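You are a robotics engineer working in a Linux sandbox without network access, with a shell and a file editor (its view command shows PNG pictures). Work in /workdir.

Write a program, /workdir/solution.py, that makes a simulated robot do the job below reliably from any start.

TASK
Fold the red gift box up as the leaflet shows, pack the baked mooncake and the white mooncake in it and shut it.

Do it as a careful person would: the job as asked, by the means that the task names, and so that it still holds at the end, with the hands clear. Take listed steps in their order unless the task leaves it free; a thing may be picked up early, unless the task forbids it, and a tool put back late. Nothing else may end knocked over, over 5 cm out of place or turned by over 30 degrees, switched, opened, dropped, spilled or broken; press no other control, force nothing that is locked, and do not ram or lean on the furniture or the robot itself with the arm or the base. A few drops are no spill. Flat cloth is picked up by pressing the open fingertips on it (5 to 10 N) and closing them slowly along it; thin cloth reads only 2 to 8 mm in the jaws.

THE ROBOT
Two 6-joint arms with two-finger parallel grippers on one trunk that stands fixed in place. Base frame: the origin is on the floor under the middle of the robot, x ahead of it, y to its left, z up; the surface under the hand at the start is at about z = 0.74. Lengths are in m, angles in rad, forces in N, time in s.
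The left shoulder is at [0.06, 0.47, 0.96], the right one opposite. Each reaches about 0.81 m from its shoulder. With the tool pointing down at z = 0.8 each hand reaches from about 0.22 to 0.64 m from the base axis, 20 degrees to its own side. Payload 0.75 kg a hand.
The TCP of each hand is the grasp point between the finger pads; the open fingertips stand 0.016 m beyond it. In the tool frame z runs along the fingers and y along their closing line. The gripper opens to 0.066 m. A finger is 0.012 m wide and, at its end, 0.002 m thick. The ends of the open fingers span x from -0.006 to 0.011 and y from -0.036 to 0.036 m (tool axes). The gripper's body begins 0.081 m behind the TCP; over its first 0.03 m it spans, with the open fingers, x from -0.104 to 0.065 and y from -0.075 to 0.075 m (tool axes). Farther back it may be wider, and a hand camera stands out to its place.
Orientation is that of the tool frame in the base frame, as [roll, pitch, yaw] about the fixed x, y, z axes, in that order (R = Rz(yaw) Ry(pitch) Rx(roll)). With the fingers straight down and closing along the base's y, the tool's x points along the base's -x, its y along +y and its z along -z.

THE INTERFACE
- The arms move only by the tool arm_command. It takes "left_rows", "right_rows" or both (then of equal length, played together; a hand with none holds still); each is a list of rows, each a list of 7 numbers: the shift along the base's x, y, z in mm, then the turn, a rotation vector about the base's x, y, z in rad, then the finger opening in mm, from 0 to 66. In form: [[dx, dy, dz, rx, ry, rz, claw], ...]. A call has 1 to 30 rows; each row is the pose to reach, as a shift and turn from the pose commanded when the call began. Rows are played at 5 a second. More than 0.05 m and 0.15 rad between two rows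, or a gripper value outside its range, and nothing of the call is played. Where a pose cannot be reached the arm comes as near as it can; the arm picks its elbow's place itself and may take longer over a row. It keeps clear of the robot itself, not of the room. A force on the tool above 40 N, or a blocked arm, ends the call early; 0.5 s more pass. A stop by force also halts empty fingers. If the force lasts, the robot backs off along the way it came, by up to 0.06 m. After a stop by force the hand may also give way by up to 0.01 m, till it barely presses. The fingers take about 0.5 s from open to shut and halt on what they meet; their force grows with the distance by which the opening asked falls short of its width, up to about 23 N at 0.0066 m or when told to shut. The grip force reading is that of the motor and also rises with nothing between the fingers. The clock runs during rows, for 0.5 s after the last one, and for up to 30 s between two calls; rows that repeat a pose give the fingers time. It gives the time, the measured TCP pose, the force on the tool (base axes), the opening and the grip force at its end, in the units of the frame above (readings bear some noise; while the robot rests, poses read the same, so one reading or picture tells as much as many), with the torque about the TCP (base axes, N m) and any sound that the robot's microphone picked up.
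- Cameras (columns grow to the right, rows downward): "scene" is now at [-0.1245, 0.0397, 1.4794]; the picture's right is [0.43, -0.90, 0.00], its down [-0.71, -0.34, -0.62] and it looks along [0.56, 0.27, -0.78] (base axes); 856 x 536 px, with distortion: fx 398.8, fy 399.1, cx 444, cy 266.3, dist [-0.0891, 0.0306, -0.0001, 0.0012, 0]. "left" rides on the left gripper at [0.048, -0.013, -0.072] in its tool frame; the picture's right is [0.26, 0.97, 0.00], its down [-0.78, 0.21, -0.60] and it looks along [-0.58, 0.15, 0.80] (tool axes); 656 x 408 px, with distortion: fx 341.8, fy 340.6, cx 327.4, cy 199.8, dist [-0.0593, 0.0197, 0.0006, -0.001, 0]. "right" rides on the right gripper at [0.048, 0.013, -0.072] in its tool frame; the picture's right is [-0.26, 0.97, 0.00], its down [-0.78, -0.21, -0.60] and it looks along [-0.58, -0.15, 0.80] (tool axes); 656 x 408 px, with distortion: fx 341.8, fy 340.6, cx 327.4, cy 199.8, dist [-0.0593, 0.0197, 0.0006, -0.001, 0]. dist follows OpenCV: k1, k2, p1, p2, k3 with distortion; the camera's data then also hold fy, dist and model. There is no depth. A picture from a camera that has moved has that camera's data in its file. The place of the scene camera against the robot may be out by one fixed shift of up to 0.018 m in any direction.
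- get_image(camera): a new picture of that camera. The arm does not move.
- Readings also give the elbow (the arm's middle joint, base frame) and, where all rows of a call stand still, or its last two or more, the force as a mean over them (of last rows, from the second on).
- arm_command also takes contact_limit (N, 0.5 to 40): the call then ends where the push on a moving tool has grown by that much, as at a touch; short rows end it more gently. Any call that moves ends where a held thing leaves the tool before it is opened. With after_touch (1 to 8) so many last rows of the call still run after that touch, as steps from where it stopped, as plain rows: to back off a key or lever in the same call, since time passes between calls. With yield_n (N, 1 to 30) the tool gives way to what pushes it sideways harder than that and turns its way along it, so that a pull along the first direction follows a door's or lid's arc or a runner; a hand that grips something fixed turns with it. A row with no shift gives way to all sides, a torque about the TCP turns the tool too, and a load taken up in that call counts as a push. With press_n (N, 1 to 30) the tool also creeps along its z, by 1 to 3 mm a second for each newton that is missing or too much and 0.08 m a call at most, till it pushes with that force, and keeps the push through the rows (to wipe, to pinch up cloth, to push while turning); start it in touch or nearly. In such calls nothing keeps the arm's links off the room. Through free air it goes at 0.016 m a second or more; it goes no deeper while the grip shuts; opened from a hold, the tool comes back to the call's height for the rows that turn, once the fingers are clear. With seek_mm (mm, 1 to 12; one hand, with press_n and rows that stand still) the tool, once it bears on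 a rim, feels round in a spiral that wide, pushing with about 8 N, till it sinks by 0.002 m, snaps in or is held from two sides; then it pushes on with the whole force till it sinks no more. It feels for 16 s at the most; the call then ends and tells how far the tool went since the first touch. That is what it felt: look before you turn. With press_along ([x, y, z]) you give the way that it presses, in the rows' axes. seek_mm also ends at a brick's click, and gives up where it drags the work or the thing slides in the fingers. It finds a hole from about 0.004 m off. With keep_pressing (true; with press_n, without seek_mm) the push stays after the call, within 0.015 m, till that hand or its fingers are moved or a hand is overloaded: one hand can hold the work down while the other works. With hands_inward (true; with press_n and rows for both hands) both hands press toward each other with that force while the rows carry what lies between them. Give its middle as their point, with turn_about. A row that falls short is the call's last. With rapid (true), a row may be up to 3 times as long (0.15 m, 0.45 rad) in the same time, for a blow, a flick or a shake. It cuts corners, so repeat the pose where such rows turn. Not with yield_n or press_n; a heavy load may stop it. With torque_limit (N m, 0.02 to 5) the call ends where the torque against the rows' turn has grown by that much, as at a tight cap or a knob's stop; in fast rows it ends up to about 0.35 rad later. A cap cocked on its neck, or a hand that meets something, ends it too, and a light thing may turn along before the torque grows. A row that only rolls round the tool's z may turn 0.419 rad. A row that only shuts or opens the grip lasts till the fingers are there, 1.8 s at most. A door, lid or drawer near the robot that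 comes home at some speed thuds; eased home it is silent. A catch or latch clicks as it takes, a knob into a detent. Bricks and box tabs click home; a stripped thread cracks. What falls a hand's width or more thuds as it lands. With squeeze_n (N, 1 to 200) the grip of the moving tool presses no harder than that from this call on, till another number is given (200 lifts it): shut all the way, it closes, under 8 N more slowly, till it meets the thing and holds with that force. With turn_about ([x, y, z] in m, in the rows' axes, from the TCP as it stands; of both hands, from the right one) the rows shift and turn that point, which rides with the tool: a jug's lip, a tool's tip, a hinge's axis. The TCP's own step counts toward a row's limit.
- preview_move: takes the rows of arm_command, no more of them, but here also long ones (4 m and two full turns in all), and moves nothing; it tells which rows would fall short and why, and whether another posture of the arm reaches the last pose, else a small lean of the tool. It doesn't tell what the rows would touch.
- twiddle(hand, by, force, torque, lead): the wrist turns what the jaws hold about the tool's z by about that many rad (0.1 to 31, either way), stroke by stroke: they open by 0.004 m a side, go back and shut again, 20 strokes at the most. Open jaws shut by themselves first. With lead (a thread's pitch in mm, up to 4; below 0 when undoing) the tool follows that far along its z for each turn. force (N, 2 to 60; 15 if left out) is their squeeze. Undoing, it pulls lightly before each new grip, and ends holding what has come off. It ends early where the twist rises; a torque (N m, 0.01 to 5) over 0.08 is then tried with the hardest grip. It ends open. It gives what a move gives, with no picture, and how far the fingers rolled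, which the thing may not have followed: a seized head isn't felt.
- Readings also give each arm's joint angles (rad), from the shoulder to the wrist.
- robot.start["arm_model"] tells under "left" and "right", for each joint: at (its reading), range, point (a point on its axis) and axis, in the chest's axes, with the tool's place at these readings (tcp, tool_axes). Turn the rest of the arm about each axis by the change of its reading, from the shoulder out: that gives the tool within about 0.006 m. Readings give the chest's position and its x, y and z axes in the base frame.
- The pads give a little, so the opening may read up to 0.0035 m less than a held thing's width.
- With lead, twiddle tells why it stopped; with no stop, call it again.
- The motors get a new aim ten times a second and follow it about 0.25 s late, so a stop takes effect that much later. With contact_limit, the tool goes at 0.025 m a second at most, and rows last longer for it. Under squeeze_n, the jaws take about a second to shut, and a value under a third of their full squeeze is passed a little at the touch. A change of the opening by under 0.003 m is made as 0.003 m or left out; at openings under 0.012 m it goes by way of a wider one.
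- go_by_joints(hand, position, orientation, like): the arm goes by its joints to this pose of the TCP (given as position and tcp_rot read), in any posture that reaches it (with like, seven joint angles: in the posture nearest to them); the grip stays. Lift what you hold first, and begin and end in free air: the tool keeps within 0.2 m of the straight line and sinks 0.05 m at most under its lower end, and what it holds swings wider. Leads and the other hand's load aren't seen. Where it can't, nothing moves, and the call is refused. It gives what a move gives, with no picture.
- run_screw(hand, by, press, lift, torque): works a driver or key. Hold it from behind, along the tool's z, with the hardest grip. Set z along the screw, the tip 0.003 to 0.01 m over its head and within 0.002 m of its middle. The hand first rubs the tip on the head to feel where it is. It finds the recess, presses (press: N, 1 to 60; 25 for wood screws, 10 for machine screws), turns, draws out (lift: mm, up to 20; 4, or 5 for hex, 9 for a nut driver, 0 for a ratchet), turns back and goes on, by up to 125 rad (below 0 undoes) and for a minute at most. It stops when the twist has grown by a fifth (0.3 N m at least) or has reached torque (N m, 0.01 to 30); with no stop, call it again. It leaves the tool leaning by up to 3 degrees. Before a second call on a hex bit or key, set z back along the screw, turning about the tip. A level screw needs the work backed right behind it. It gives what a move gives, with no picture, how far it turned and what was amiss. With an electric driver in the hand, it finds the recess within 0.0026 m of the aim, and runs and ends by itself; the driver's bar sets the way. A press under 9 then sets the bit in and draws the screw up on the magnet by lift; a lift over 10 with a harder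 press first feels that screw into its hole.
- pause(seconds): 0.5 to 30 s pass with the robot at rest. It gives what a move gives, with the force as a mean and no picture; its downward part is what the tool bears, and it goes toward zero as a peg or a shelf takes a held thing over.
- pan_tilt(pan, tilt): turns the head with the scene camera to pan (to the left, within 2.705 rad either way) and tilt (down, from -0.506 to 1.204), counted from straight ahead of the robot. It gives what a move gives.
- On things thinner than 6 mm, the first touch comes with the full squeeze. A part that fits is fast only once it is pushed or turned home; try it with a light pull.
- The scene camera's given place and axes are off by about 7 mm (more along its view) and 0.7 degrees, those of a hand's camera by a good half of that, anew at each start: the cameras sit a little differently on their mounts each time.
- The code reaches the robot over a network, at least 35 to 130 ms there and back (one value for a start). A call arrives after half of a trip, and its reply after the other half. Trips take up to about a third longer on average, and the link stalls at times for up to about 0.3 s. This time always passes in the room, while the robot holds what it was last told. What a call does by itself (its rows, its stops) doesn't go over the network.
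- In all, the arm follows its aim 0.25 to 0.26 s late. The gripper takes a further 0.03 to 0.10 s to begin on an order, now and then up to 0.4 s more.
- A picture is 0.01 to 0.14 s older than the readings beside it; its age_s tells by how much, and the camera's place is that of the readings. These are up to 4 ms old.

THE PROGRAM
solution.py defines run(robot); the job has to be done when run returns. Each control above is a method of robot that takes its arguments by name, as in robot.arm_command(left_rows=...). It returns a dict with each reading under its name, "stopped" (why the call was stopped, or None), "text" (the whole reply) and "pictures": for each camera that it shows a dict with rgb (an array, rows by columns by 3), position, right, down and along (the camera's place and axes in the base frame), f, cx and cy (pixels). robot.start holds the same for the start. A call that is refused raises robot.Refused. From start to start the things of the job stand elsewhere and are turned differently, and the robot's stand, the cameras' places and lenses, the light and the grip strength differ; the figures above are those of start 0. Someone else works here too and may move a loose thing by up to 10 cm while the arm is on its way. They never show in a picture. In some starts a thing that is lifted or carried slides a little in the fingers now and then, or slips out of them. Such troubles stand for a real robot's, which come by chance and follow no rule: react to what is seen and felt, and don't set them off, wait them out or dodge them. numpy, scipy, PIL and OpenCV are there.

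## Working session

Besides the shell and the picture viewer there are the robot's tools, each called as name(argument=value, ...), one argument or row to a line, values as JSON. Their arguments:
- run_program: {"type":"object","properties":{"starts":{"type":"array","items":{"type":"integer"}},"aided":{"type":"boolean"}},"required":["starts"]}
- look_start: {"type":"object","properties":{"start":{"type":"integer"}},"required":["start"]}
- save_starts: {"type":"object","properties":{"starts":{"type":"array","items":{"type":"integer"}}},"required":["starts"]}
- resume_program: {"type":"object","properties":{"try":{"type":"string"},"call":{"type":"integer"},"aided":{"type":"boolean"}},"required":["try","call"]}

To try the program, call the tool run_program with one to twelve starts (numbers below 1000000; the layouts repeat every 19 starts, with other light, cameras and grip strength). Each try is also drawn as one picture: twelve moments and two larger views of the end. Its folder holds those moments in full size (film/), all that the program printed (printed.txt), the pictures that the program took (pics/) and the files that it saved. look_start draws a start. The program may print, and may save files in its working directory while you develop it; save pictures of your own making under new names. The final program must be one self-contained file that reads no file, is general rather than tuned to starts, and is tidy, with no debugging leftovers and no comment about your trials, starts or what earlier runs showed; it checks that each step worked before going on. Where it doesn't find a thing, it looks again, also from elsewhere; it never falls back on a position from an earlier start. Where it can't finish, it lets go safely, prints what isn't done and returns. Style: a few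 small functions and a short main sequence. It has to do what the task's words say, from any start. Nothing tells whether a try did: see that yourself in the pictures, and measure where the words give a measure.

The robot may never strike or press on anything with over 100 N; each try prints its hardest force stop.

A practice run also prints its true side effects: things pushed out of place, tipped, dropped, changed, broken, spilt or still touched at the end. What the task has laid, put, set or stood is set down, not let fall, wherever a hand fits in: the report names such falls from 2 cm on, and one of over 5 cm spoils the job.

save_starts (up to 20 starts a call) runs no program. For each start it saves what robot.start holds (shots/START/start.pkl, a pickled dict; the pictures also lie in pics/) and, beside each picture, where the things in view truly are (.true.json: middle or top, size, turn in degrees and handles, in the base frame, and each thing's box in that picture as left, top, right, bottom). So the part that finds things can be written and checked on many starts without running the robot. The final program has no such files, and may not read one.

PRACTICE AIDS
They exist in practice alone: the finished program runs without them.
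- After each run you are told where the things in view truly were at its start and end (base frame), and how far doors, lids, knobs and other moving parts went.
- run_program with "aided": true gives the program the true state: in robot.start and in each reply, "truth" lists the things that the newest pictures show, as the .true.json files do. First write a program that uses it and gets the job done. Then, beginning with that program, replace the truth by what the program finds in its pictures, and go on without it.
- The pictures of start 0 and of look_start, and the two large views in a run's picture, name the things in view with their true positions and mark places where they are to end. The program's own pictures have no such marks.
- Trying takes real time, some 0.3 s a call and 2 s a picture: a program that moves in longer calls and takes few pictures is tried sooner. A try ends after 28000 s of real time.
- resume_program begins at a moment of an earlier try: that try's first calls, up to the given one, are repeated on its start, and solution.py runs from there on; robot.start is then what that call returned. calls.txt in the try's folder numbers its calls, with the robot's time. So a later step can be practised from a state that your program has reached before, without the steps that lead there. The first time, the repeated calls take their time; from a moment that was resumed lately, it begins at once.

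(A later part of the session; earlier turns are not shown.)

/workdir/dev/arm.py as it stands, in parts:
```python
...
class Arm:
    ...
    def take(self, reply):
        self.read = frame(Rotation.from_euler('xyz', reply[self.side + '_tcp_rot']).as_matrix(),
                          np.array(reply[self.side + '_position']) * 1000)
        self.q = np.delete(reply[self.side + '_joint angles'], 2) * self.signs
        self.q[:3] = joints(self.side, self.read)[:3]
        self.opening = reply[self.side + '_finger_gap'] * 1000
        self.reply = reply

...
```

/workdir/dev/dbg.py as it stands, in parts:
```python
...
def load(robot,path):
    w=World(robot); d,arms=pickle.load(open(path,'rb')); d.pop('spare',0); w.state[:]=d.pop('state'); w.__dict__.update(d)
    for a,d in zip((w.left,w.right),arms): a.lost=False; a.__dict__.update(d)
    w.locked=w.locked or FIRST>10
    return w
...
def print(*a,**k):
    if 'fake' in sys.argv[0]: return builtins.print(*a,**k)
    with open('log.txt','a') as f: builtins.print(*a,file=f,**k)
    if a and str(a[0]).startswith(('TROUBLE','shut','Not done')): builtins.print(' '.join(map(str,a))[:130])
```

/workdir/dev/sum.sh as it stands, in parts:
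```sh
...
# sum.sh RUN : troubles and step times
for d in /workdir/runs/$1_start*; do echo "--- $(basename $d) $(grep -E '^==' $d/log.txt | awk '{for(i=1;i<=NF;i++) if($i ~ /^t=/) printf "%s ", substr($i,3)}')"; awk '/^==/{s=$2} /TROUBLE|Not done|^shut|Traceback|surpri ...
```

View /tmp/m.png

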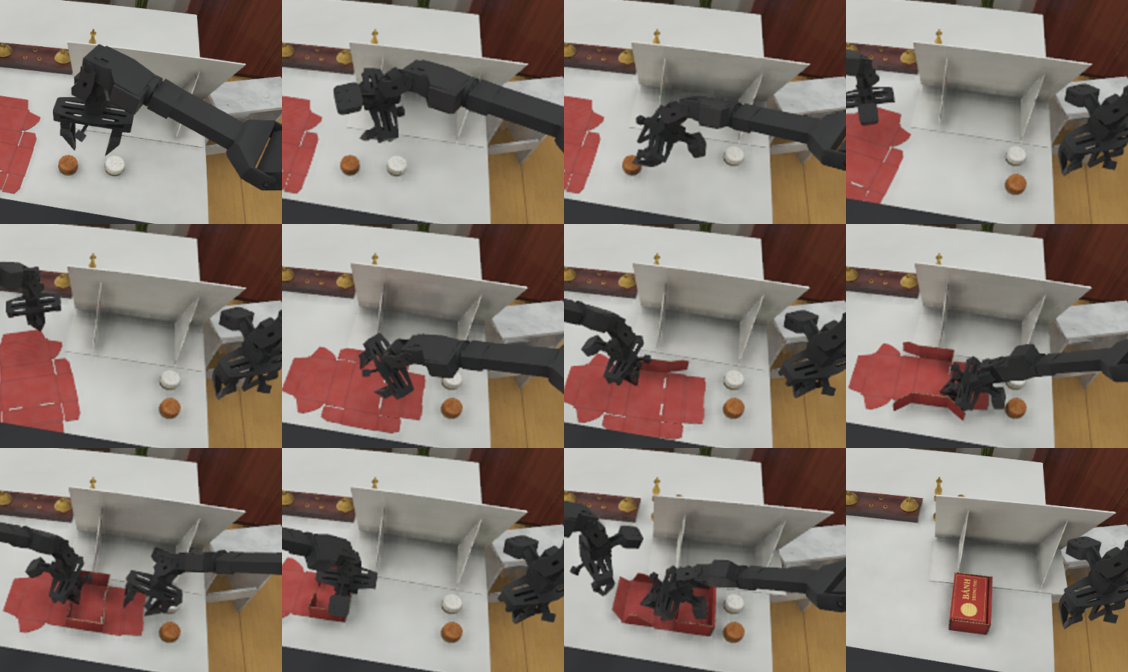

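```bash
cd /workdir; ls runs/101_start24/pics | head -8; ls runs/101_start24/pics | wc -l; ls runs/101_start24/pics | grep -c true; cat dev/box.py | head -70; cat dev/dbg.py
```

```text
000_left.json
000_left.png
000_right.json
000_right.png
000_scene.json
000_scene.png
004_scene.json
004_scene.png
334
0

# ---------------------------------------------------------------- the box
# Box frame: origin on the table under the middle of the bottom, y toward the lid.
CARD = 2.9


def mirrored(half):
    return half + [(-x, y) for x, y in reversed(half)]


def make_panels():
    """name: (parent, point on the hinge, direction away from the hinge, outline), lying flat."""
    panels = {
        'bottom': (None, (0, 0), (0, 1), mirrored([(81.5, -51.6), (81.5, 51.6)])),
        'front': ('bottom', (0, -51.6), (0, -1), mirrored([(82.7, -102.8), (82.7, -56), (81, -51.6)])),
        'top': ('front', (0, -102.8), (0, -1), mirrored([(78.5, -109.6), (78.5, -102.8)])),
        'inner': ('top', (0, -109.6), (0, -1), mirrored(
            [(27.5, -157.8), (30, -160.8), (60, -160.8), (62.5, -157.8), (76.2, -157.8), (78.5, -109.6)])),
        'back': ('bottom', (0, 51.6), (0, 1), mirrored([(80.9, 51.6), (80.9, 102.6)])),
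        'lid': ('back', (0, 102.6), (0, 1), mirrored([(76.9, 102.6), (76.9, 195.6)])),
        'flap': ('lid', (0, 195.6), (0, 1), mirrored([(71.5, 195.6), (60, 237.7)])),
    }
    for s, mark in ((1, '+'), (-1, '-')):
        for name, parent, hinge, away, outline in (
                ('side', 'bottom', (81.5, 0), (1, 0), [(81.5, -48.2), (132, -48.2), (132, 48.2), (81.5, 48.2)]),
                ('fear', 'side' + mark, (106, -48.2), (0, -1),
                 [(84.3, -48.2), (84.3, -107.3), (120, -107.3), (130.2, -87), (130.2, -48.2)]),
                ('bear', 'side' + mark, (106, 48.2), (0, 1),
                 [(130.2, 48.2), (130.2, 87), (119.5, 106.4), (84, 106.4), (84, 48.2)]),
                ('wing', 'lid', (76.9, 164.5), (1, 0),
                 [(76.9, 108.5), (84, 109.5), (92, 115), (101, 124), (108, 135), (119, 157), (119, 172), (76.9, 189.5)])):
            panels[name + mark] = (parent, (s * hinge[0], hinge[1]), (s * away[0], away[1]),
                                   [(s * x, y) for x, y in outline][::s])
    return panels


PANELS = make_panels()
SLOTS = [[(s * x, y) for x, y in ((26, -47.2), (26, -42.3), (63, -42.3), (63, -47.2))][::s] for s in (1, -1)]


def fold(angles):
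    """The frame of each panel in the box frame, at these hinge angles."""
    frames = {}
    for name, (parent, hinge, away, _) in PANELS.items():
        turn = rot(np.cross((*away, 0), Z), angles.get(name, 0))
        frames[name] = frames.get(parent, np.eye(4)) @ about(np.array((*hinge, CARD / 2)), turn)
    return frames


def family(names):
    """These panels and all that hang on them."""
    names = list(names)
    for name, (parent, *_) in PANELS.items():
        names += [name] * (parent in names)
    return names


def make_outline():
    """Points along all edges: panel, place, outward normal, and the crease on which each lies."""
    rows = []
    for name, (_, _, _, outline) in PANELS.items():
        for loop in [outline] + (SLOTS if name == 'bottom' else []):
            for a, b in zip(np.array(loop), np.roll(loop, -1, 0)):
                count = int(np.linalg.norm(b - a) / 3)
                normal = np.cross((*unit(b - a), 0), Z) if count else None
                for point in np.linspace(a, b, count + 2)[1:-1]:
                    crease = [n for n, (parent, hinge, away, _) in PANELS.items() if parent and name in (n, parent)
                              and abs(np.dot(point - hinge, away)) < 0.1]
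                    rows.append((name, (*point, CARD / 2), normal, crease[0] if crease else ''))
    return [np.array(column) for column in zip(*rows)]
import pickle,time
np.set_printoptions(precision=1,suppress=True,linewidth=200)
NAMES={'front wall':'front','wall top':'top','inner wall':'inner','back wall':'back','lid':'lid','lid flap':'flap'}
for a_,b_ in (('right','+'),('left','-')):
    NAMES.update({a_+' side':'side'+b_,a_+' front ear':'fear'+b_,a_+' back ear':'bear'+b_,a_+' lid wing':'wing'+b_})
def truth(o):
    t={x['name'].replace('red gift box','').strip():x for x in o.get('truth') or []}
    return {NAMES[k]:v['now'] for k,v in t.items() if 'now' in v and k in NAMES}, t.get('')
def astr(a): return ' '.join(f'{k}={v:.0f}' for k,v in sorted(a.items()) if abs(v)>1.5 and not (a.get('top',0)>80 and a.get('inner',0)>84 and k[:3] in ('fro','top','inn','sid','fea','bea','win') and -7<v-90<(11 if k[0]=='w' else 7)))
def tstr(o):
    a,b=truth(o)
    return astr(a)+(f" box {np.array(b['centre'])*1000} {b['yaw']:.0f} t{b['tilt']}" if b else '')
NPIC=[0]; SKIM=[]
def DEBUG(w,arm,view,box,fit,spread=None,unsure=()):
    NPIC[0]+=1
    pickle.dump((view.picture,box,spread,dict(w.angles),dict(w.doubt),unsure,truth(arm.reply)[0]),open(f'look{NPIC[0]:03d}.pkl','wb'))
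    if fit is None: print('look',NPIC[0],'none mis %.2f'%w.misfit); return
    if fit.share<0.75 or w.misfit>0.04: print('look',NPIC[0],arm.side[0],'n',fit.count,'share %.2f mis %.2f'%(fit.share,w.misfit),'step',fit.step[:3],np.degrees(fit.step[3:]),astr(fit.angles))
    cv2.imwrite(f'look{NPIC[0]:03d}.jpg',draw(view,fit.box,fit.angles,fit.info,1,str(NPIC[0]))[...,::-1])
def tip(side,gap): return np.array([3.7,side*gap/2,16.3])
def rep(w,arm,tag='',s=1):
    B=inv(w.box()); T=B@arm.pose(); A=B@arm.aim
    print(tag,arm.side[0],'tip',apply(T,tip(s,arm.opening)),'err',T[:3,3]-A[:3,3],'gap %.0f'%arm.opening,'F',np.array(arm.reply[arm.side+'_wrist_force']),'|',tstr(arm.reply))
def save(w,name='w.pkl'):
    pickle.dump(({k:v for k,v in w.__dict__.items() if k not in('robot','left','right','place','arms','lens')},[{k:v for k,v in a.__dict__.items() if k not in('robot','reply','error','lens','other')} for a in (w.left,w.right)]),open(name,'wb'))
def load(robot,path):
    w=World(robot); d,arms=pickle.load(open(path,'rb')); d.pop('spare',0); w.state[:]=d.pop('state'); w.__dict__.update(d)
    for a,d in zip((w.left,w.right),arms): a.lost=False; a.__dict__.update(d)
    w.locked=w.locked or FIRST>10
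    return w
def start_from_truth(robot):
    w=World(robot); b=truth(robot.start)[1]
    w.place[:]=b['centre'][0]*1000,b['centre'][1]*1000,np.radians(b['yaw']); w.loosen(3,1)
    return w
def NOTE(what,*moves):
    t='  plan '+what
    for m in moves:
        R=m.path[0][0][:3,:3]
        t+=' | %s cost %.2f tilt %.0f az %.0f cam %.0f'%(m.arm.side[0],m.cost,np.degrees(np.arccos(-R[2,2])),np.degrees(np.arctan2(-R[1,2],-R[0,2])),np.degrees(np.arctan2(R[1,0],R[0,0])))
    print(t)
EDGES=[230,320,185,250,305,185,250,300,290,250,265,245,285,300,270,300,305,255,295]
def SOUND(arm):
    t=[l for l in arm.reply['text'].split('\n') if any(k in l.lower() for k in ('sound','click','heard','microphone'))]
    if t: print('SOUND',t,[k for k in arm.reply if 'sound' in k or 'hear' in k])
    return t
def DEBUGPIC(view):
    NPIC[0]+=1
    pickle.dump((view.picture,view.pose),open(f'pic{NPIC[0]:03d}.pkl','wb'))
def fine(o,names=('front','top','inner','fear+','fear-','side+','side-')):
    a=truth(o)[0]; s=' '.join(f'{k}={a[k]:.1f}' for k in names if k in a)
    if all(k in a for k in ('front','top','inner')): s+=' tab %s'%apply(fold(a)['inner'],(45,-161.8,CARD/2))[1:].round(2).tolist()
    return s
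def CAKE_TRUTH(o,name):
    return next((np.array(x['centre'])*1000 for x in o.get('truth') or [] if x['name']==name+' mooncake'),None)
FIRST,LAST,STATE=0,99,None
def BEGIN(w):
    return (load(w.robot,STATE),FIRST) if STATE else (w,0)
def MARK(w,i):
    save(w,f'w{i}.pkl'); t=w.robot.pause(seconds=0.5+i/100)['time_s']
    print('==',i,STEPS[i][0].__name__,*STEPS[i][1:],'t=%.0f'%t,'cpu %.0f'%time.process_time(),'wall %.0f'%(time.time()-T0))
    return i<=LAST
T0=time.time()
_run=run
def run(robot):
    if STATE: robot.start['pictures']={s:robot.get_image(camera=s)['pictures'][s] for s in ('left','right')}
    _run(robot)

import builtins,sys
def print(*a,**k):
    if 'fake' in sys.argv[0]: return builtins.print(*a,**k)
    with open('log.txt','a') as f: builtins.print(*a,file=f,**k)
    if a and str(a[0]).startswith(('TROUBLE','shut','Not done')): builtins.print(' '.join(map(str,a))[:130])
```

```bash
cd /workdir; cat runs/101_start24/pics/004_scene.json | head -c 700; echo; python3 - <<'E'
import json,glob,re,numpy as np,cv2
from PIL import Image
by={}
for d in sorted(glob.glob('runs/09[3-9]_start*')+glob.glob('runs/10*_start*')):
    k=int(d.split('start')[1])%19
    fs=sorted(glob.glob(d+'/pics/*_scene.png'))
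    if len(fs)>1:
        e=[l for l in open(d+'/log.txt') if l.startswith('front ') and 'seen' not in l] if glob.glob(d+'/log.txt') else []
        if e: by[k]=(fs[1],float(e[-1].split()[1]))
print(sorted(by))
tiles=[]
for k in sorted(by):
    f,edge=by[k]; c=json.load(open(f[:-4]+'.json')); im=cv2.imread(f)
    R=np.array([c['right'],c['down'],c['along']]); p=np.array(c['position'])
    s=3.2
    xs=np.arange(950,150,-s); ys=np.arange(800,-400,-s)
    G=np.stack(np.meshgrid(xs,ys,[740],indexing='ij'),-1).reshape(-1,3)/1000
    K=np.array([[c['f'],0,c['cx']],[0,c.get('fy',c['f']),c['cy']],[0,0,1]])
    px=cv2.projectPoints((G-p)@R.T,np.zeros(3),np.zeros(3),K,np.array(c['dist']))[0].reshape(len(xs),len(ys),2).astype(np.float32)
    t=cv2.remap(im,px[...,0],px[...,1],cv2.INTER_LINEAR)
    for x in range(200,950,100): cv2.line(t,(0,int((950-x)/s)),(6,int((950-x)/s)),(255,0,0),1)
    cv2.line(t,(int((800-120)/s),int((950-edge-310)/s)),(t.shape[1],int((950-edge-310)/s)),(0,0,255),1)
    cv2.line(t,(0,int((950-edge-170)/s)),(int((800-430)/s),int((950-edge-170)/s)),(0,0,255),1)
    cv2.line(t,(int((800-430)/s),0),(int((800-430)/s),int((950-edge-170)/s)),(0,0,255),1)
    cv2.line(t,(int((800-120)/s),0),(int((800-120)/s),int((950-edge-310)/s)),(0,0,255),1)
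    cv2.putText(t,f'{k} e{edge:.0f}',(5,t.shape[0]-5),0,0.6,(0,255,255),2)
    tiles.append(t)
while len(tiles)%4: tiles.append(tiles[0]*0)
cv2.imwrite('/tmp/m.png',np.vstack([np.hstack(tiles[i:i+4]) for i in range(0,len(tiles),4)]))
E
```

```text
{"position": [-0.1312, 0.0136, 1.4645], "right": [0.1774, -0.9841, 0.0], "down": [-0.8668, -0.1563, -0.4735], "along": [0.466, 0.084, -0.8808], "f": 402.2, "cx": 444.0, "cy": 266.3, "fy": 402.5, "dist": [-0.0891, 0.0306, -0.0001, 0.0012, 0], "model": "radial", "age_s": 0.03}
[0, 1, 2, 3, 4, 5, 6, 7, 8, 9, 10, 11, 12, 13, 14, 15, 16, 17, 18]
```

View /tmp/m.png

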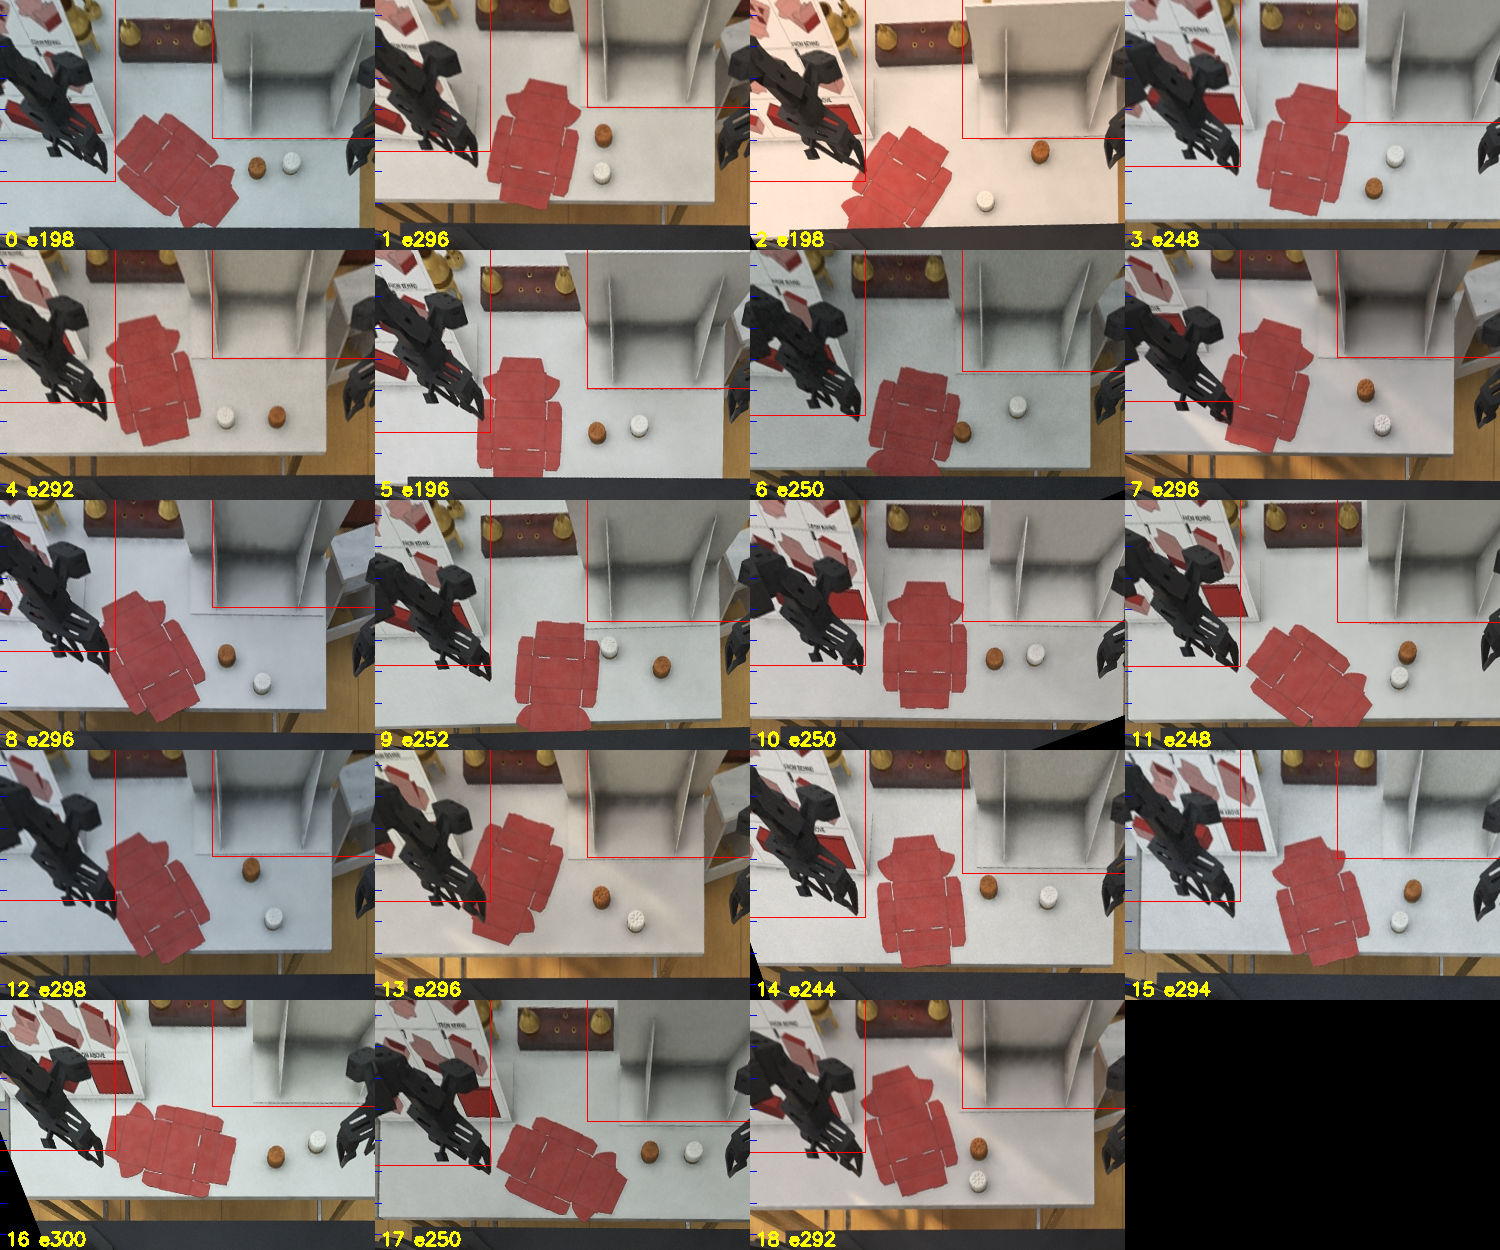

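```bash
cd /workdir; sed -n 260,520p dev/steps.py
```

```text
def on_flap(hinge, length, how, angle, gap=66, bite=0.0):
    """The pose with the finger at the lower edge of a flap at this angle, its tip reaching so far past that edge."""
    R, finger, along = how
    out, up = rot(-Y, angle) @ X, rot(-Y, angle) @ Z
    face = unit(hinge[:3, :3].T @ R @ (0, finger * 0.09, -1) * (1, 0, 1))
    point = length * out - CARD / 2 * up + along * Y - bite * (face if face[0] < out[0] else out)
    return fingertip(R, apply(hinge, point), finger, gap)


def arc(hinge, length, how, start, end):
    """The way of a finger that pushes a flap over by its face."""
    path = []
    for angle in np.linspace(start, end, int((end - start) / 7) + 2):
        bite = max(np.clip(length * np.sin(np.radians(start)) - 1, 0, 12), np.interp(angle, (45, 75), (0, 12)))
        push = rot(-Y, angle) @ (-np.interp(angle, (30, 70), (5, 0)), 0, min(0.3 * (angle - start), 0.08 * angle))
        gap = np.interp(angle, (15, 55, 140), (66, 30, 24))
        path.append((on_flap(hinge, length, how, angle, gap, bite), gap, hinge[:3, :3] @ push))
    return path


def sweeps(world, name, length, alongs, end):
    hinge, moves = world.hinge(name), []
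    out, side = hinge[:3, 0], hinge[:3, 1]
    for arm, along, tilt, slant, finger in product(world.arms, alongs, (10, 18), range(-40, 41, 10), (1, -1)):
        how = rot(side, tilt) @ rot(out, slant) @ lean(0, 0, bearing(finger * out)), finger, along
        if strain(arm.side, fingertip(how[0], hinge[:3, 3])) < 1.2:
            moves.append(Move(arm, arc(hinge, length, how, slope(world, name, length), end), abs(slant) / 150, how=how,
                              point=apply(hinge, along * Y), line=out))
    return moves


def slope(world, name, length):
    """The angle at which a flap's far edge stands, seen from its hinge; there may be more creases between."""
    _, hinge, away, _ = PANELS[name]
    x, y = np.add(hinge, np.multiply(away, length - 2))
    last = list(PANELS)[CHART[int(y) + 250, int(x) + 250]]
    out, _, up = apply(inv(world.hinge(name)) @ world.panel(last), (x, y, CARD / 2))
    return np.degrees(np.arctan2(up, out))


def pinch(hinge, length, how, angle, slack):
    """The pose and opening with one fingertip on the card behind a crease and the other at the flap's edge."""
    slant, finger, along = how
    out, side = hinge[:3, 0], hinge[:3, 1]
    pin = np.array([length - 63, along, CARD / 2])
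    span = rot(-Y, angle) @ (length + slack, along, 0.5 - CARD / 2) - pin
    gap = min(np.linalg.norm(span), 66)
    R = rot(side, -np.degrees(np.arctan2(span[2], span[0]))) @ rot(out, slant) @ lean(0, 0, bearing(finger * out))
    return fingertip(R, apply(hinge, pin), -finger, gap), gap


def prise(world, name, length, alongs):
    """Pin the card with one finger, nip the edge of a flat flap with the other and tip it up, so that it stays ajar."""
    def plan():
        moves = [Move(arm, [pinch(world.hinge(name), length, how, angle, 3) for angle in (0, 38)], abs(how[0]) / 100, how=how)
                 for arm, how in product(world.arms, product(range(-36, 37, 12), (1, -1), alongs))]
        return [best(world, moves, world.obstacles(family([name])), 'lift the ' + name)]

    def at(angle, slack):
        return pinch(world.hinge(name), length, move.how, angle, slack)[0]

    move, = station(world, ONE_HAND_Y, plan)
    arm, press = move.arm, -30 * Z
    world.park(arm.other)
    world.travel(arm, raised(at(0, 3), 40), 66)
    world.inspect(arm)
    arm.go(raised(at(0, 3), 4), pace=15)
    arm.settle()
    world.handled = [name]
    arm.follow([(at(0, 3),), (at(0, 3), 66, press)], 8)
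    arm.follow([(at(0, -1), 42, press)] * 2, 13, squeeze_n=8 if name in ('top', 'flap') else 6.5)
    g0=arm.opening  #D
    rep(world,arm,'     0',move.how[1])  #D
    arm.follow([(at(angle, -1), 42, press) for angle in (3, 7, 12, 20, 29, 38, 38)], 8)
    rep(world,arm,'     38',move.how[1])  #D
    print('   prise',name,'%.1f %.1f'%(g0,arm.opening),tstr(arm.reply))  #D
    arm.follow([(at(38, 6), 66, press / 6), (at(38, 6), 66), (raised(at(34, 6), 10),), (raised(at(20, 6), 45),)], 15)
    world.expect(name, 14, 5)
    world.loosen(6, 2)
    world.inspect(arm, name)
    print('   prised',astr(world.angles),'|',tstr(arm.reply))  #D


def sweep(world, name, length, alongs, spots, y, end):
    """Push a lifted flap over to this angle, hold it there a while and let it come back; the other hand holds the box."""
    move, holder = station(world, y, lambda: pair(world, sweeps(world, name, length, alongs, end), family([name]),
                                                  holds(world, spots), [{name: end * i / 5} for i in (2, 3, 4, 5)], 'fold the ' + name))
    arm, out, rest = move.arm, world.hinge(name)[:3, 0], 0.58 * end
    ears = family([name])[1:] * name.startswith('side')
    world.park(arm)
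    hold(world, holder, 18)
    world.travel(arm, frame(p=15 * out + 45 * Z) @ move.path[0][0], 66)
    world.check(arm)
    print('   before',astr(world.angles),'|',tstr(arm.reply))  #D
    path = arc(world.hinge(name), length, move.how, slope(world, name, length), end)
    arm.follow([(frame(p=12 * out + 20 * Z) @ path[0][0], 66), (frame(p=5 * out + 3 * Z) @ path[0][0],)], 20)
    arm.settle()
    world.handled = [name, *ears]
    arm.follow(path, 6, squeeze_n=200)
    rep(world, arm, ' end', move.how[1])  #D
    arm.insist(world.hinge(name)[:3, :3] @ rot(-Y, end) @ Z, np.interp(end, (90, 150), (6, 30)))
    rep(world, arm, ' end', move.how[1]); print(arm.push)  #D
    world.robot.pause(seconds=3)
    back = arc(world.hinge(name), length, move.how, rest - 8, end)[::-1]
    arm.follow([(frame(p=out * 12 * i / len(back)) @ T, gap) for i, (T, gap, _) in enumerate(back)], 15)
    arm.rise(50, 66)
    holder.arm.rise(40)
    for ear in ears:
        world.expect(ear, -30, 8)
    world.expect(name, rest, 8)
    world.loosen(2, 1)
    world.inspect(arm, name, *ears)
    print(name,'seen',astr(world.angles),'|',tstr(arm.reply))  #D


def lift_edge(world, name):
    length, alongs = FLAPS[name.strip('+-')][:2]
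    for _ in range(5):
        if np.radians(slope(world, name, length)) * length > 5:
            return
        prise(world, name, length, alongs[:3])
    raise Trouble(f'the edge of the {name} does not lift')


def crease(world, name):
    """Bend a flap so far over that it stays up."""
    length, alongs, spots, y, end, enough = FLAPS[name.strip('+-')]
    for _ in range(4):
        if world.angles[name] > enough:
            return
        lift_edge(world, 'top' if name == 'front' and world.angles[name] < 4 else name)
        sweep(world, name, length, alongs, [(-x if '-' in name else x, y) for x, y in spots], y, end)
    if world.angles[name] < enough - 6:
        raise Trouble(f'the {name} does not stay up')


def straddle(hinge, axis, finger, angle, inside, clear):
    """The pose and opening with one finger behind an ear at this angle and the other inside or outside its side."""
    axis, turn, up = hinge[:3, :3].T @ axis, rot(-Y, angle), np.sign(hinge[2, 1]) * Y
    faces = [(turn @ X * (40 if inside else 36), -turn @ Z, 0, finger),
             (-16 * X, Z, clear, -finger) if inside else (-X * np.interp(angle, (30, 100), (22, 34)), -Z, clear, -finger)]
    tips = [point + 10 * normal for point, normal, _, _ in faces]
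    for _ in range(4):
        across = tips[0] - tips[1] - axis * ((tips[0] - tips[1]) @ axis)
        gap, across = min(np.linalg.norm(across), 66), unit(across) * finger
        R = np.array([np.cross(across, axis), across, axis]).T
        T = frame(R, np.mean(tips, 0) - R @ TIP)
        for tip, (point, normal, room, side) in zip(tips, faces):
            points = apply(T, (FINGER + Y * gap / 2) * (1, side, 1))
            tip += normal * (CARD / 2 + room - ((points[points @ up < 27] - point) @ normal).min())
    return hinge @ T, gap


def round_corner(world, name, how, start, end, inside):
    """The way of two fingers that turn an ear; they first tip its side out a little, and at last set it upright."""
    side, path = PANELS[name][0], []
    now = world.angles[side]
    for angle in np.linspace(start - 15, end, int((end - start) / 9) + 3):
        tipped = np.interp(angle, (start - 15, start + 10), (now, min(now, 82))) if inside else np.interp(angle, (110, end), (now, 91))
        clear = np.interp(angle, (start - 15, start + (5 if inside else 60)), (6, 0))
        path.append(straddle(world.hinge(name, {side: tipped}), *how, angle, inside, clear))
    return path


def turn_ear(world, arm, name, how, end, inside):
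    path = round_corner(world, name, how, world.angles[name], end, inside)
    (T, gap), rest, side = path[0], 0.56 * end, PANELS[name][0]
    world.travel(arm, raised(T, 45), gap)
    world.handled = [name]
    arm.go(T, pace=12)
    arm.follow(path, 6, squeeze_n=10)
    rep(world,arm,'   in')  #D
    world.robot.pause(seconds=2)
    world.expect(side, min(world.angles[side], 82) if inside else 90, 4)
    arm.follow(round_corner(world, name, how, rest - 5, end, inside)[::-1], 12, squeeze_n=200)
    arm.rise(45, 66)
    world.expect(name, rest, 6)
    world.loosen(2, 1)


def fold_ear(world, name):
    """Bend an ear in against a finger inside its side, then pinch it flat to the side, so that it stays turned in."""
    x, y = np.sign(PANELS[name][1]) * (-1, 1)
    spots = [(40 * x, 20 * y), (40 * x, -20 * y), (0, -30 * y), (45 * x, 62 * y)]

    def plan():
        hinge, moves = world.hinge(name), []
        for arm, finger, turn, tilt in product(world.arms, (1, -1), (-50, 0, 50), (0, 10, 18, 26)):
            how = lean(bearing(SHOULDER[arm.side] - hinge[:3, 3]) + turn, tilt, 0)[:, 2], finger
            path = [straddle(hinge, *how, *stage, 0) for stage in EAR_STAGES]
            moves.append(Move(arm, path, 4 * (1 - abs(how[0] @ hinge[:3, 1])), how=how))
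        return pair(world, moves, [name, PANELS[name][0]], holds(world, spots), [{name: 90}], 'fold the ' + name)

    for _ in range(4):
        move, holder = station(world, TWO_HANDS_Y, plan)
        arm = move.arm
        world.park(arm)
        hold(world, holder, 15)
        world.travel(arm, raised(move.path[0][0], 55), 66)
        world.check(arm)
        if world.angles[name] < 40:
            turn_ear(world, arm, name, move.how, 100, True)
            world.check(arm)
            print(name,'seen %.1f'%world.angles[name],tstr(arm.reply))  #D
        turn_ear(world, arm, name, move.how, 165, False)
        world.inspect(arm, name)
        holder.arm.rise(40)
        print(name,'seen %.1f'%world.angles[name],tstr(arm.reply))  #D
        if world.angles[name] > 72:
            return
    raise Trouble(f'the {name} does not stay in')


def roll_over(world, how, upright, end):
    """The way of a fingertip that rolls the front wall up and over while the other finger comes down behind it."""
    slant, finger, along = how
    hinge, path = world.hinge('front'), []
    out, side = hinge[:3, 0], hinge[:3, 1]
    front, bent = world.angles['front'], world.angles['top'] + world.angles['inner']
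    stages = [(a, bent, 3 * (a - front) / (upright - front)) for a in np.arange(front - 8, upright, 8)]
    stages += [(upright, b, min(3 + (b - bent) / 10, 5)) for b in np.linspace(bent, end, int((end - bent) / 11) + 2)]
    for front, bent, force in stages:
        top, total = np.interp(bent, (0, 105, 152, 180), (0, 92, 95, 58)), front + bent
        panel = world.box() @ fold({'front': front, 'top': top, 'inner': bent - top})['inner']
        tilt = np.interp(total, (60, 180, 250), (30, 15, 0))
        R = rot(side, tilt) @ rot(out, slant) @ lean(0, 0, bearing(finger * out))
        tip = apply(panel, (along, -109.6 - np.interp(total, (60, 150, 230), (44, 41, 38)), 0))
        points = apply(inv(panel), tip + (FINGER - TIP) * (1, -finger, 1) @ R.T)
        tip -= panel[:3, 2] * points[abs(points[:, 1] + 134) < 25, 2].max()
        gap = (CARD / 2 + np.interp(total, (170, 210), (8, 0)) - (tip - hinge[:3, 3]) @ out) / np.cos(np.radians(tilt))
        gap = np.clip(gap, 45 if total < 180 else 0, 66)
        push = panel[:3, 2] * max(force, 0)
        push = push * (total < 235) - out * (push @ out) * (180 < total < 235)
        path.append((frame(R, tip - R @ (TIP - Y * finger * gap / 2)), gap, push))
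    return path


def pinch_wall(world, arm, R):
    """Squeeze the foot of the inner wall out to the slots, rocking the hand to ease the tabs along and in."""
    def astride(gap, height, tilt=0):
        return fingertip(rot(world.box()[:3, 0], tilt) @ R, apply(world.box(), (0, gap / 2 - 53, height)))

    arm.follow([(astride(31, 5), 31, -10 * Z)] * 2 + [(astride(31, 9), 31)], 5, squeeze_n=8)
    print(' seat',fine(arm.reply))  #D
    arm.follow([(astride(max(gap + 5, 9), 9), gap) for gap in (24, 21, 18, 15, 12, 9, 6, 0, 0, 0)], 8, squeeze_n=200)
    print(' shut',arm.opening,fine(arm.reply))  #D
    for tilt in (6, -6, 4, -7):
        arm.follow([(astride(9, 9, tilt), 0)] * 2, 4)
        print(' tilt',tilt,arm.opening,fine(arm.reply),arm.clicks)  #D
    arm.go(astride(9, 9, -3), 30, squeeze_n=200)
    arm.go(astride(9, 70), 30, pace=15)
    print(' open',fine(arm.reply))  #D
    top = fingertip(R, apply(world.box(), (0, -46, 54)))
    arm.go(raised(top, 10), 0)
    arm.settle()
    arm.follow([(top,), (top, 0, -24 * Z), (top, 0, -24 * Z)], 6)
    print(' press',fine(arm.reply),arm.clicks)  #D
    arm.rise(40)
```

```bash
cd /workdir; sed -n 520,770p dev/steps.py; cat dev/cakes.py
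```

```text
def lock_front(world):
    """Roll the front wall over its ears and press it down until both its tabs click into the bottom."""
    wall, clicks = family(['front']), world.clicks()

    def plan():
        moves = [Move(arm, roll_over(world, (slant, finger, 0), 90, 180), abs(slant) / 100, how=(slant, finger, 0))
                 for arm, slant, finger in product(world.arms, range(-30, 31, 10), (1, -1))]
        return pair(world, moves, wall + ['fear+', 'fear-'], holds(world, [(0, 30), (0, 40), (0, 20)]),
                    [{'front': 90, 'top': 45}, {'front': 90, 'top': 90}], 'lock the front wall')

    for _ in range(4):
        move, holder = station(world, TWO_HANDS_Y, plan)
        arm, R = move.arm, move.path[-1][0][:3, :3]
        world.park(arm)
        hold(world, holder, 15)
        world.handled = wall
        if world.angles['front'] < 75:
            world.travel(arm, frame(p=12 * world.hinge('front')[:3, 0] + 30 * Z) @ move.path[0][0], 66)
            world.check(arm)
            path = roll_over(world, move.how, 90, 150)
            arm.go(*path[0], pace=12)
            arm.follow(path, 6, squeeze_n=10)
            print(' rolled',fine(arm.reply))  #D
        else:
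            world.travel(arm, fingertip(R, apply(world.box(), (0, -40, 70))), 40)
        pinch_wall(world, arm, R)
        holder.arm.rise(70)
        world.loosen(3, 1)
        world.locked = world.clicks() >= clicks + 2
        for name, angle in zip(wall + ['side+', 'side-', 'fear+', 'fear-'], (89.5, 85, 94, 91, 91, 89.6, 89.6)):
            world.expect(name, angle, 0 if world.locked else 3)
        if world.locked:
            world.handled = []
            return world.inspect(arm)
        world.inspect(arm, *wall)
    raise Trouble('the front wall does not lock')


def lid_angles(world, total):
    """The back wall's and the lid's angles when the lid is pushed to this angle to the table."""
    back = min(total - max(world.angles['lid'], 0), 89)
    return {'back': back, 'lid': total - back}


def touching(world, name, angles, R, spot, finger=0, gap=0):
    """The pose with this fingertip at a spot of the lid or flap, and the finger just touching its outside."""
    panel, ends = world.panel(name, angles), np.array(PANELS[name][3])[:, 1]
    T = frame(R, apply(panel, (0, spot, 0)) - R @ (TIP + Y * finger * gap / 2))
    _, along, depth = apply(inv(panel), hull(T, gap)[len(BODY):]).T
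    return frame(p=-panel[:3, 2] * depth[(ends.min() < along) & (along < ends.max() + 2)].max()) @ T, gap


def with_wall_hold(world, moves, what):
    """The left hand's best move at the lid, and a press on the front wall by the right one, leaning well away."""
    point, obstacles = apply(world.box(), (0, -47, 54.3)), world.obstacles(list(PANELS))
    holders = [Move(world.right, [(fingertip(world.box()[:3, :3] @ lean(-90, tilt, 0), point), 0)], (58 - tilt) / 20)
               for tilt in (58, 53, 48)]
    return best(world, moves, obstacles, what), best(world, holders, obstacles, 'hold the box')


def push_lid(world, move, holder):
    """Push the lid along the move's path; the holding hand pushes back, lest the box tip over toward it."""
    (T, gap, *_), behind = move.path[0], world.box()[:3, 1]
    world.park(move.arm)
    hold(world, holder, 22)
    world.travel(move.arm, frame(p=40 * behind) @ T, gap)
    move.arm.go(frame(p=12 * behind) @ T, pace=15)
    move.arm.settle()
    world.handled = ['back', 'lid']
    move.arm.follow(move.path[:4], 8)
    holder.arm.go(push=5.5 * behind - 22 * Z, pace=4)
    rep(world,move.arm,' 4')  #D
    move.arm.follow(move.path[4:], 8)
    rep(world,move.arm,' in')  #D


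def wing_grips(world):
    moves = []
    for arm, (s, wing), flip, tilt in product(world.arms, ((1, 'wing+'), (-1, 'wing-')), (0, 180), (0, 15, -15)):
        R = world.panel(wing)[:3, :3] @ rot(Z, tilt) @ rot(Y, -90 * s) @ rot(Z, 90 + flip)
        points = [apply(world.panel(wing, {'back': angle}), (103 * s, 153, CARD / 2)) for angle in range(0, 49, 8)]
        moves.append(Move(arm, [(frame(R, point - R @ TIP), 24) for point in points], abs(tilt) / 100))
    return pair(world, moves, family(['back']), holds(world, [(0, 15), (0, 5), (0, 25)]), [{'back': 48}], 'lift the lid')


def lift_lid(world):
    """Take the flat lid by a wing and lift it so far that a finger gets under it afterwards."""
    move, holder = station(world, LID_Y, lambda: wing_grips(world))
    arm, path = move.arm, [T for T, _ in move.path]
    world.park(arm)
    hold(world, holder, 15)
    world.travel(arm, raised(path[0], 45), 24)
    world.handled = ['back']
    arm.go(path[0], pace=10)
    arm.follow([(path[0], 0)] * 3, 20, squeeze_n=8)
    arm.follow([(T,) for T in path[1:]], 8)
    print('   lifted',arm.opening,tstr(arm.reply))  #D
    arm.follow([(path[4],), (path[2],), (path[2], 24), (path[2],), (raised(path[2], 60),)], 12, squeeze_n=200)
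    world.expect('back', 14, 6)
    return holder.arm


def lid_pushes(world):
    totals = np.linspace(world.angles['back'] + world.angles['lid'], 99, 16)
    moves = [Move(world.left, [touching(world, 'lid', lid_angles(world, total),
                                        world.box()[:3, :3] @ lean(azimuth, 49 - total / 7, azimuth + flip), 188) for total in totals],
                  abs(azimuth - 90) / 200) for azimuth, flip in product((70, 90, 110, 130), (90, -90))]
    return with_wall_hold(world, moves, 'raise the back wall')


def stand_back(world):
    """Push the lid at its far end until the back wall stands against its ears."""
    move, holder = station(world, LID_Y, lambda: lid_pushes(world))
    push_lid(world, move, holder)
    world.robot.pause(seconds=3)
    move.arm.follow(move.path[:4:-1], 15)
    holder.arm.go(push=-10 * Z)
    move.arm.go(frame(p=55 * world.box()[:3, 1]) @ move.arm.aim, pace=15)
    world.expect('back', 42, 6)
    return holder.arm


def raise_back(world):
    for _ in range(6):
        if world.angles['back'] > 33:
            return
        arm = lift_lid(world) if slope(world, 'back', 145) < 8 else stand_back(world)
        arm.rise(70)
        world.expect('lid', 1, 4)
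        world.loosen(3, 1)
        world.inspect(arm, 'back', 'lid')
        print('back seen',astr(world.angles),'|',tstr(arm.reply))  #D
    raise Trouble('the back wall does not stay up')


def astride_lid(world, how, total, reach=1.0):
    """One fingertip on the lid at this angle; once the lid is low enough, the other one backs the box from behind.
    With less reach the fingers lie closer together, near the lid's hinge."""
    slant, finger = how
    R = world.box()[:3, :3] @ rot(X, -np.interp(total, (148, 184), (41, 6.5))) @ rot(Y, slant) @ lean(0, 0, -90 * finger)
    spot = np.interp(total, (85, 138, 148, 184), (186, 156, 161, 166))
    return touching(world, 'lid', lid_angles(world, total), R, 107 + reach * (spot - 107), finger, 8 + 58 * reach)


def tuck_flap(world, move, helper, R, bend):
    """Bend the flap in against the finger behind the box, and lead its edge down behind the front wall."""
    arm, behind, force, down = move.arm, world.box()[:3, 1], 6.0, -move.arm.push[2]

    def on_flap(back, total, flap):
        return touching(world, 'flap', {'back': back, 'lid': total - back, 'flap': flap}, R, 225)

    def both(*stages):
        why = arm.play([(*astride_lid(world, move.how, low), -down * Z - push * behind) for low, *_, push in stages],
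                       [(*on_flap(*angles), push * behind) for _, *angles, push in stages])
        if why:
            raise Trouble(f'the arms stopped short: {why}')
        rep(world,helper,' %d %d %d %d %.0f'%tuple(stages[-1])); print('       l err',(inv(world.box())@arm.pose()-inv(world.box())@arm.aim)[:3,3],down)  #D

    flap = world.angles['flap']
    over = on_flap(90, AJAR - 2, flap - 32)[0]
    helper.follow([(helper.aim,), (frame(p=8 * Z - 45 * behind) @ helper.aim,), (frame(p=-35 * behind) @ over,), (over,)], 14)
    both(*np.linspace((AJAR, 90, AJAR - 2, flap - 26, 0), (AJAR + 1, 90, AJAR, 80, 3), 8))
    bent, lowered = (AJAR + 1, 84, AJAR + 3, bend), (160, 89, 158, bend - 4)
    both(*np.linspace((AJAR + 1, 90, AJAR, 80, 3), (*bent, force), 6))
    for _ in range(4):
        miss = (helper.aim - helper.pose() - arm.aim + arm.pose())[:3, 3] @ behind
        if miss < 1.5:
            break
        force += min(miss, 4)
        both(*[(*bent, force)] * 2)
    both(*np.linspace((*bent, force), (*lowered, 0.7 * force), 8))
    for _ in range(3):
        miss = (arm.pose() - arm.aim)[2, 3]
        if miss < 1:
            break
        down += min(miss, 3)
        both(*[(*lowered, 0.7 * force)] * 2)
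    both(*np.linspace((*lowered, 0.7 * force), (163, 89, 157, 70, 0), 4))
    helper.go(frame(p=30 * Z - 30 * behind) @ helper.aim, pace=15)


def lid_closers(world):
    """A lid that has been bent before is pushed at its hinge till the back wall is up, lest its wings catch on the ears."""
    start, bent = min(world.angles['back'] + world.angles['lid'], 135), world.angles['lid'] > 15
    upright = min(world.angles['lid'] + 92, AJAR - 2)
    stages = ([*np.linspace((start, 0), (upright, 0), 10), *np.linspace((upright, 0.1), (AJAR, 1), 8)] if bent
              else np.linspace((start, 1), (AJAR, 1), 16))
    pushes = [np.interp(total, (start, 140), (0, 1)) * (-2.5 * world.box()[:3, 1] - 6 * reach * Z) for total, reach in stages]
    moves = [Move(world.left, [(*astride_lid(world, how, *stage), push) for stage, push in zip(stages, pushes)],
                  abs(how[0]) / 100, how=how) for how in product((0, -12, 12), (1, -1))]
    return with_wall_hold(world, moves, 'shut the lid')


def lower_lid(world):
    """Push the lid down; the other hand first holds the front wall, then tucks the flap in behind it."""
    move, holder = station(world, LID_Y, lambda: lid_closers(world))
    arm = move.arm
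    push_lid(world, move, holder)
    for bend in (112, 118, 124):
        arm.insist(-Z, 12)
        tuck_flap(world, move, holder.arm, holder.path[0][0][:3, :3], bend)
        rep(world,arm,' alone')  #D
        arm.go(*astride_lid(world, move.how, 172), -7 * Z, pace=5)
        rep(world,arm,' 172')  #D
        if (arm.pose() - arm.aim)[2, 3] < 7:
            break
        arm.go(*move.path[-1], pace=5)
        world.expect('flap', 60, 5)
    else:
        raise Trouble('the flap does not go in behind the front wall')
    arm.follow([(*astride_lid(world, move.how, total), -4 * Z) for total in (176, 180.5)], 5)
    arm.insist(-Z, 10)
    rep(world,arm,' down')  #D
    arm.follow([(frame(p=up * Z + back * world.box()[:3, 1]) @ arm.aim, 66) for up, back in ((10, 10), (60, 20), (100, 40))], 10)
    world.loosen(5, 2)
    world.park(arm)
    return holder.arm


def stays_shut(world, arm):
    """Whether the box looks shut. Till then the hands keep clear of a lid that has sprung open again."""
    def expect(*angles):
        for name, angle in zip(('back', 'lid', 'flap'), angles):
            world.expect(name, angle, 3)

    expect(46, 38, 60)
    world.robot.pause(seconds=6)
    for _ in world.tour(arm, (), 3):
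        expect(88, 94, 84)
        if world.look(arm):
            return world.angles['back'] + world.angles['lid'] > 174
        expect(46, 38, 60)
    return False


def shut_lid(world):
    for _ in range(3):
        arm = lower_lid(world)
        if stays_shut(world, arm):
            print('shut',astr(world.angles),'|',fine(arm.reply,('back','lid','flap','wing+','wing-','bear+','bear-','front')))  #D
            return
        world.inspect(arm, 'back', 'lid', 'flap')
    raise Trouble('the lid does not stay shut')


# ---------------------------------------------------------------- the cakes
GRIP_HEIGHT, ASIDE_Y = 17, -180            # where the fingertips take a cake; where cakes wait, out of the way


def grip(centre, heading, tilt):
    R = rot(rot(Z, heading) @ X, tilt) @ lean(0, 0, heading)
    return frame(R, centre + Z * GRIP_HEIGHT - R @ TIP)


def cake_views(world, arm, T, around):
    """Poses from which to look at a cake: first from behind this gripping pose, if any, then from straight above."""
    if T is not None:
        yield raised(T, 15) @ frame(p=(25, 0, -50))
    turns = [lean(0, 0, heading) @ rot(Y, tilt) for heading in range(0, 360, 30) for tilt in (15, 30)]
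    aside = apply(inv(arm.mount), (0, -30, 210))
    moves = [Move(arm, [(frame(R, around - R @ aside), 66)], (R @ inv(arm.mount)[:3, 2])[2]) for R in turns]
    for move in world.rank(moves, world.obstacles())[:6:2]:
        yield move.path[0][0]


def look_at_cake(world, arm, name, T, around):
    for pose in cake_views(world, arm, T, around):
        world.travel(arm, pose, 66)
        view = arm.view()
        DEBUGPIC(view)  #D
        cake = search_cake(view, name == 'baked', around, 120)
        print('   cake',name,NPIC,around,'seen',cake,'true',CAKE_TRUTH(arm.reply,name))  #D
        if cake is not None:
            return cake
    raise Trouble(f'the {name} cake is not where it should be')


def find_cake(world, name):
    """Where a cake stands; if that is not known, the hands' cameras search the box and the table."""
    for spot in [world.box()[:3, 3]] + [np.array([world.edge + 140, y, TABLE]) for y in range(-160, 440, 140)]:
        if name not in world.cakes:
            arm = world.left if spot[1] > 0 else world.right
            world.park(arm.other)
            with suppress(Trouble):
                world.cakes[name] = look_at_cake(world, arm, name, None, spot)
    if name not in world.cakes:
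        raise Trouble(f'cannot find the {name} cake')
    return world.cakes[name]


def reach_for_cake(world, name, goals, hows, spare, room):
    """Choose how to carry a cake to one of these places, and bring the open fingers to just over it."""
    for _ in range(6):
        cake = world.cakes.pop(name)
        obstacles, world.cakes[name] = world.obstacles(spare), cake
        moves = [Move(arm, [(grip(cake, *how), 66), (raised(grip(goal, *how), 2), room - 1)],
                      penalty + abs(how[1]) / 100 + max(-how[1], 0) / 100, how=how, goal=goal)
                 for arm, (goal, penalty), how in product(world.arms, goals, hows)]
        move = best(world, moves, obstacles, f'carry the {name} cake')
        arm = move.arm
        NOTE('cake %s'%(move.how,), move)  #D
        world.park(arm.other)
        world.cakes[name] = seen = look_at_cake(world, arm, name, move.path[0][0], cake)
        if np.linalg.norm(seen - cake) > 12:
            continue
        world.travel(arm, raised(grip(seen, *move.how), 45), 66)
        arm.go(raised(arm.aim, -23), pace=12)
        arm.settle()
        view = arm.view()
        DEBUGPIC(view)  #D
        close = search_cake(view, name == 'baked', seen, 20, 0.5)
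        print('   close',NPIC,None if close is None else close-seen)  #D
        if close is not None and np.linalg.norm(close - seen) < 8:
            world.cakes[name] = close
            return move
        arm.rise(40)
    raise Trouble(f'the {name} cake does not show under the fingers')


def carry_cake(world, name, goals, hows, spare, room):
    """Take a cake with a light grip and set it down at one of these places, opening by so much; gives where it stands."""
    find_cake(world, name)
    move = reach_for_cake(world, name, goals, hows, spare, room)
    arm, cake = move.arm, world.cakes.pop(name)
    start, end, obstacles = grip(cake, *move.how), grip(move.goal, *move.how), world.obstacles()
    near = np.linalg.norm(np.linspace(cake, move.goal, 30)[:, None, :2] - obstacles[:, :2], axis=2).min(0) < 42
    height = min(obstacles[near, 2].max(initial=TABLE) - TABLE, 55) + 12
    arm.follow([(raised(start, 18),), (start,)], 8)
    arm.follow([(start, 0)], 40, squeeze_n=4)
    arm.follow([(start, 0)] * 5, 40)
    print('   grip %.1f'%arm.opening,arm.reply[arm.side+'_gripper_force'],'height',height)  #D
    if not 45 < arm.opening < 58:
        raise Trouble(f'the {name} cake is not in the fingers')
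    arm.laden = True
    arm.go(raised(start, height), pace=12)
    arm.go(raised(end, height + TABLE - move.goal[2]), pace=15)
    arm.go(raised(end, 9), pace=12)
    arm.settle()
    DEBUGPIC(arm.view())  #D
    print('   grip %.1f'%arm.opening,arm.reply[arm.side+'_gripper_force'],'true',CAKE_TRUTH(arm.reply,name))  #D
    arm.go(end, pace=4)
    arm.laden = False
    arm.follow([(end, room)] * 4, 40, squeeze_n=200)
    arm.rise(55)
    return look_at_cake(world, arm, name, end, move.goal)


def clear_table(world, slack):
    """Stand the cakes aside, so that the blank can be moved about; a far one is handed on from arm to arm."""
    hows, slots = list(product(range(0, 360, 20), (0, 15, -15, 30, -30))), max(world.edge + 55, 335) + np.array([0, 95])
    for name in sorted(set(CAKES) - set(world.packed), key=lambda name: world.cakes.get(name, Y)[1]) * 2:
        if world.cakes.get(name, Y)[1] > ASIDE_Y + slack:
            others = np.array([cake for other, cake in world.cakes.items() if other != name] + [(0, 0, 0)])
            card = apply(world.box(), world.card()[1])
            goals = [np.array([x, y, TABLE]) for y in (ASIDE_Y, -20) for x in slots[0] + 19 * np.arange(-4, 11) if x > world.edge + 50]
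            goals = [(goal, abs(goal[0] - slots).min() / 60 if goal[1] == ASIDE_Y else 3) for goal in goals
                     if np.linalg.norm((card - goal)[:, :2], axis=1).min() > 55 and np.linalg.norm(others - goal, axis=1).min() > 74]
            world.cakes[name] = carry_cake(world, name, goals, hows, (), 62)


def pack_cake(world, name):
    """Set a cake down in the box, beside the other one."""
    def in_box():
        return apply(inv(world.box()), find_cake(world, name))

    if not (abs(in_box()[:2]) < (80, 50)).all():
        slide(world, LID_Y)
    world.inspect(world.right)
    spots = [-np.sign(x) * np.clip(61 - abs(x), 31, 45) for x, _, _ in world.packed.values()] or (31, -31)
    hows = list(product(np.degrees(world.place[2]) + np.array([40, -40, 140, -140]), (0, 8, -8)))
    for _ in range(3):
        x, y, _ = in_box()
        print('   packed',in_box(),tstr(world.right.reply))  #D
        if 16 < abs(x) < 47 and -11 < y < 22:
            world.packed[name] = np.array([x, y, CARD])
            del world.cakes[name]
            return
        world.cakes[name] = carry_cake(world, name, [(apply(world.box(), (x, 2.5, CARD)), 0) for x in spots], hows,
                                       set(PANELS) - set(family(['lid'])), 59)
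    raise Trouble(f'the {name} cake is not in its place')
```

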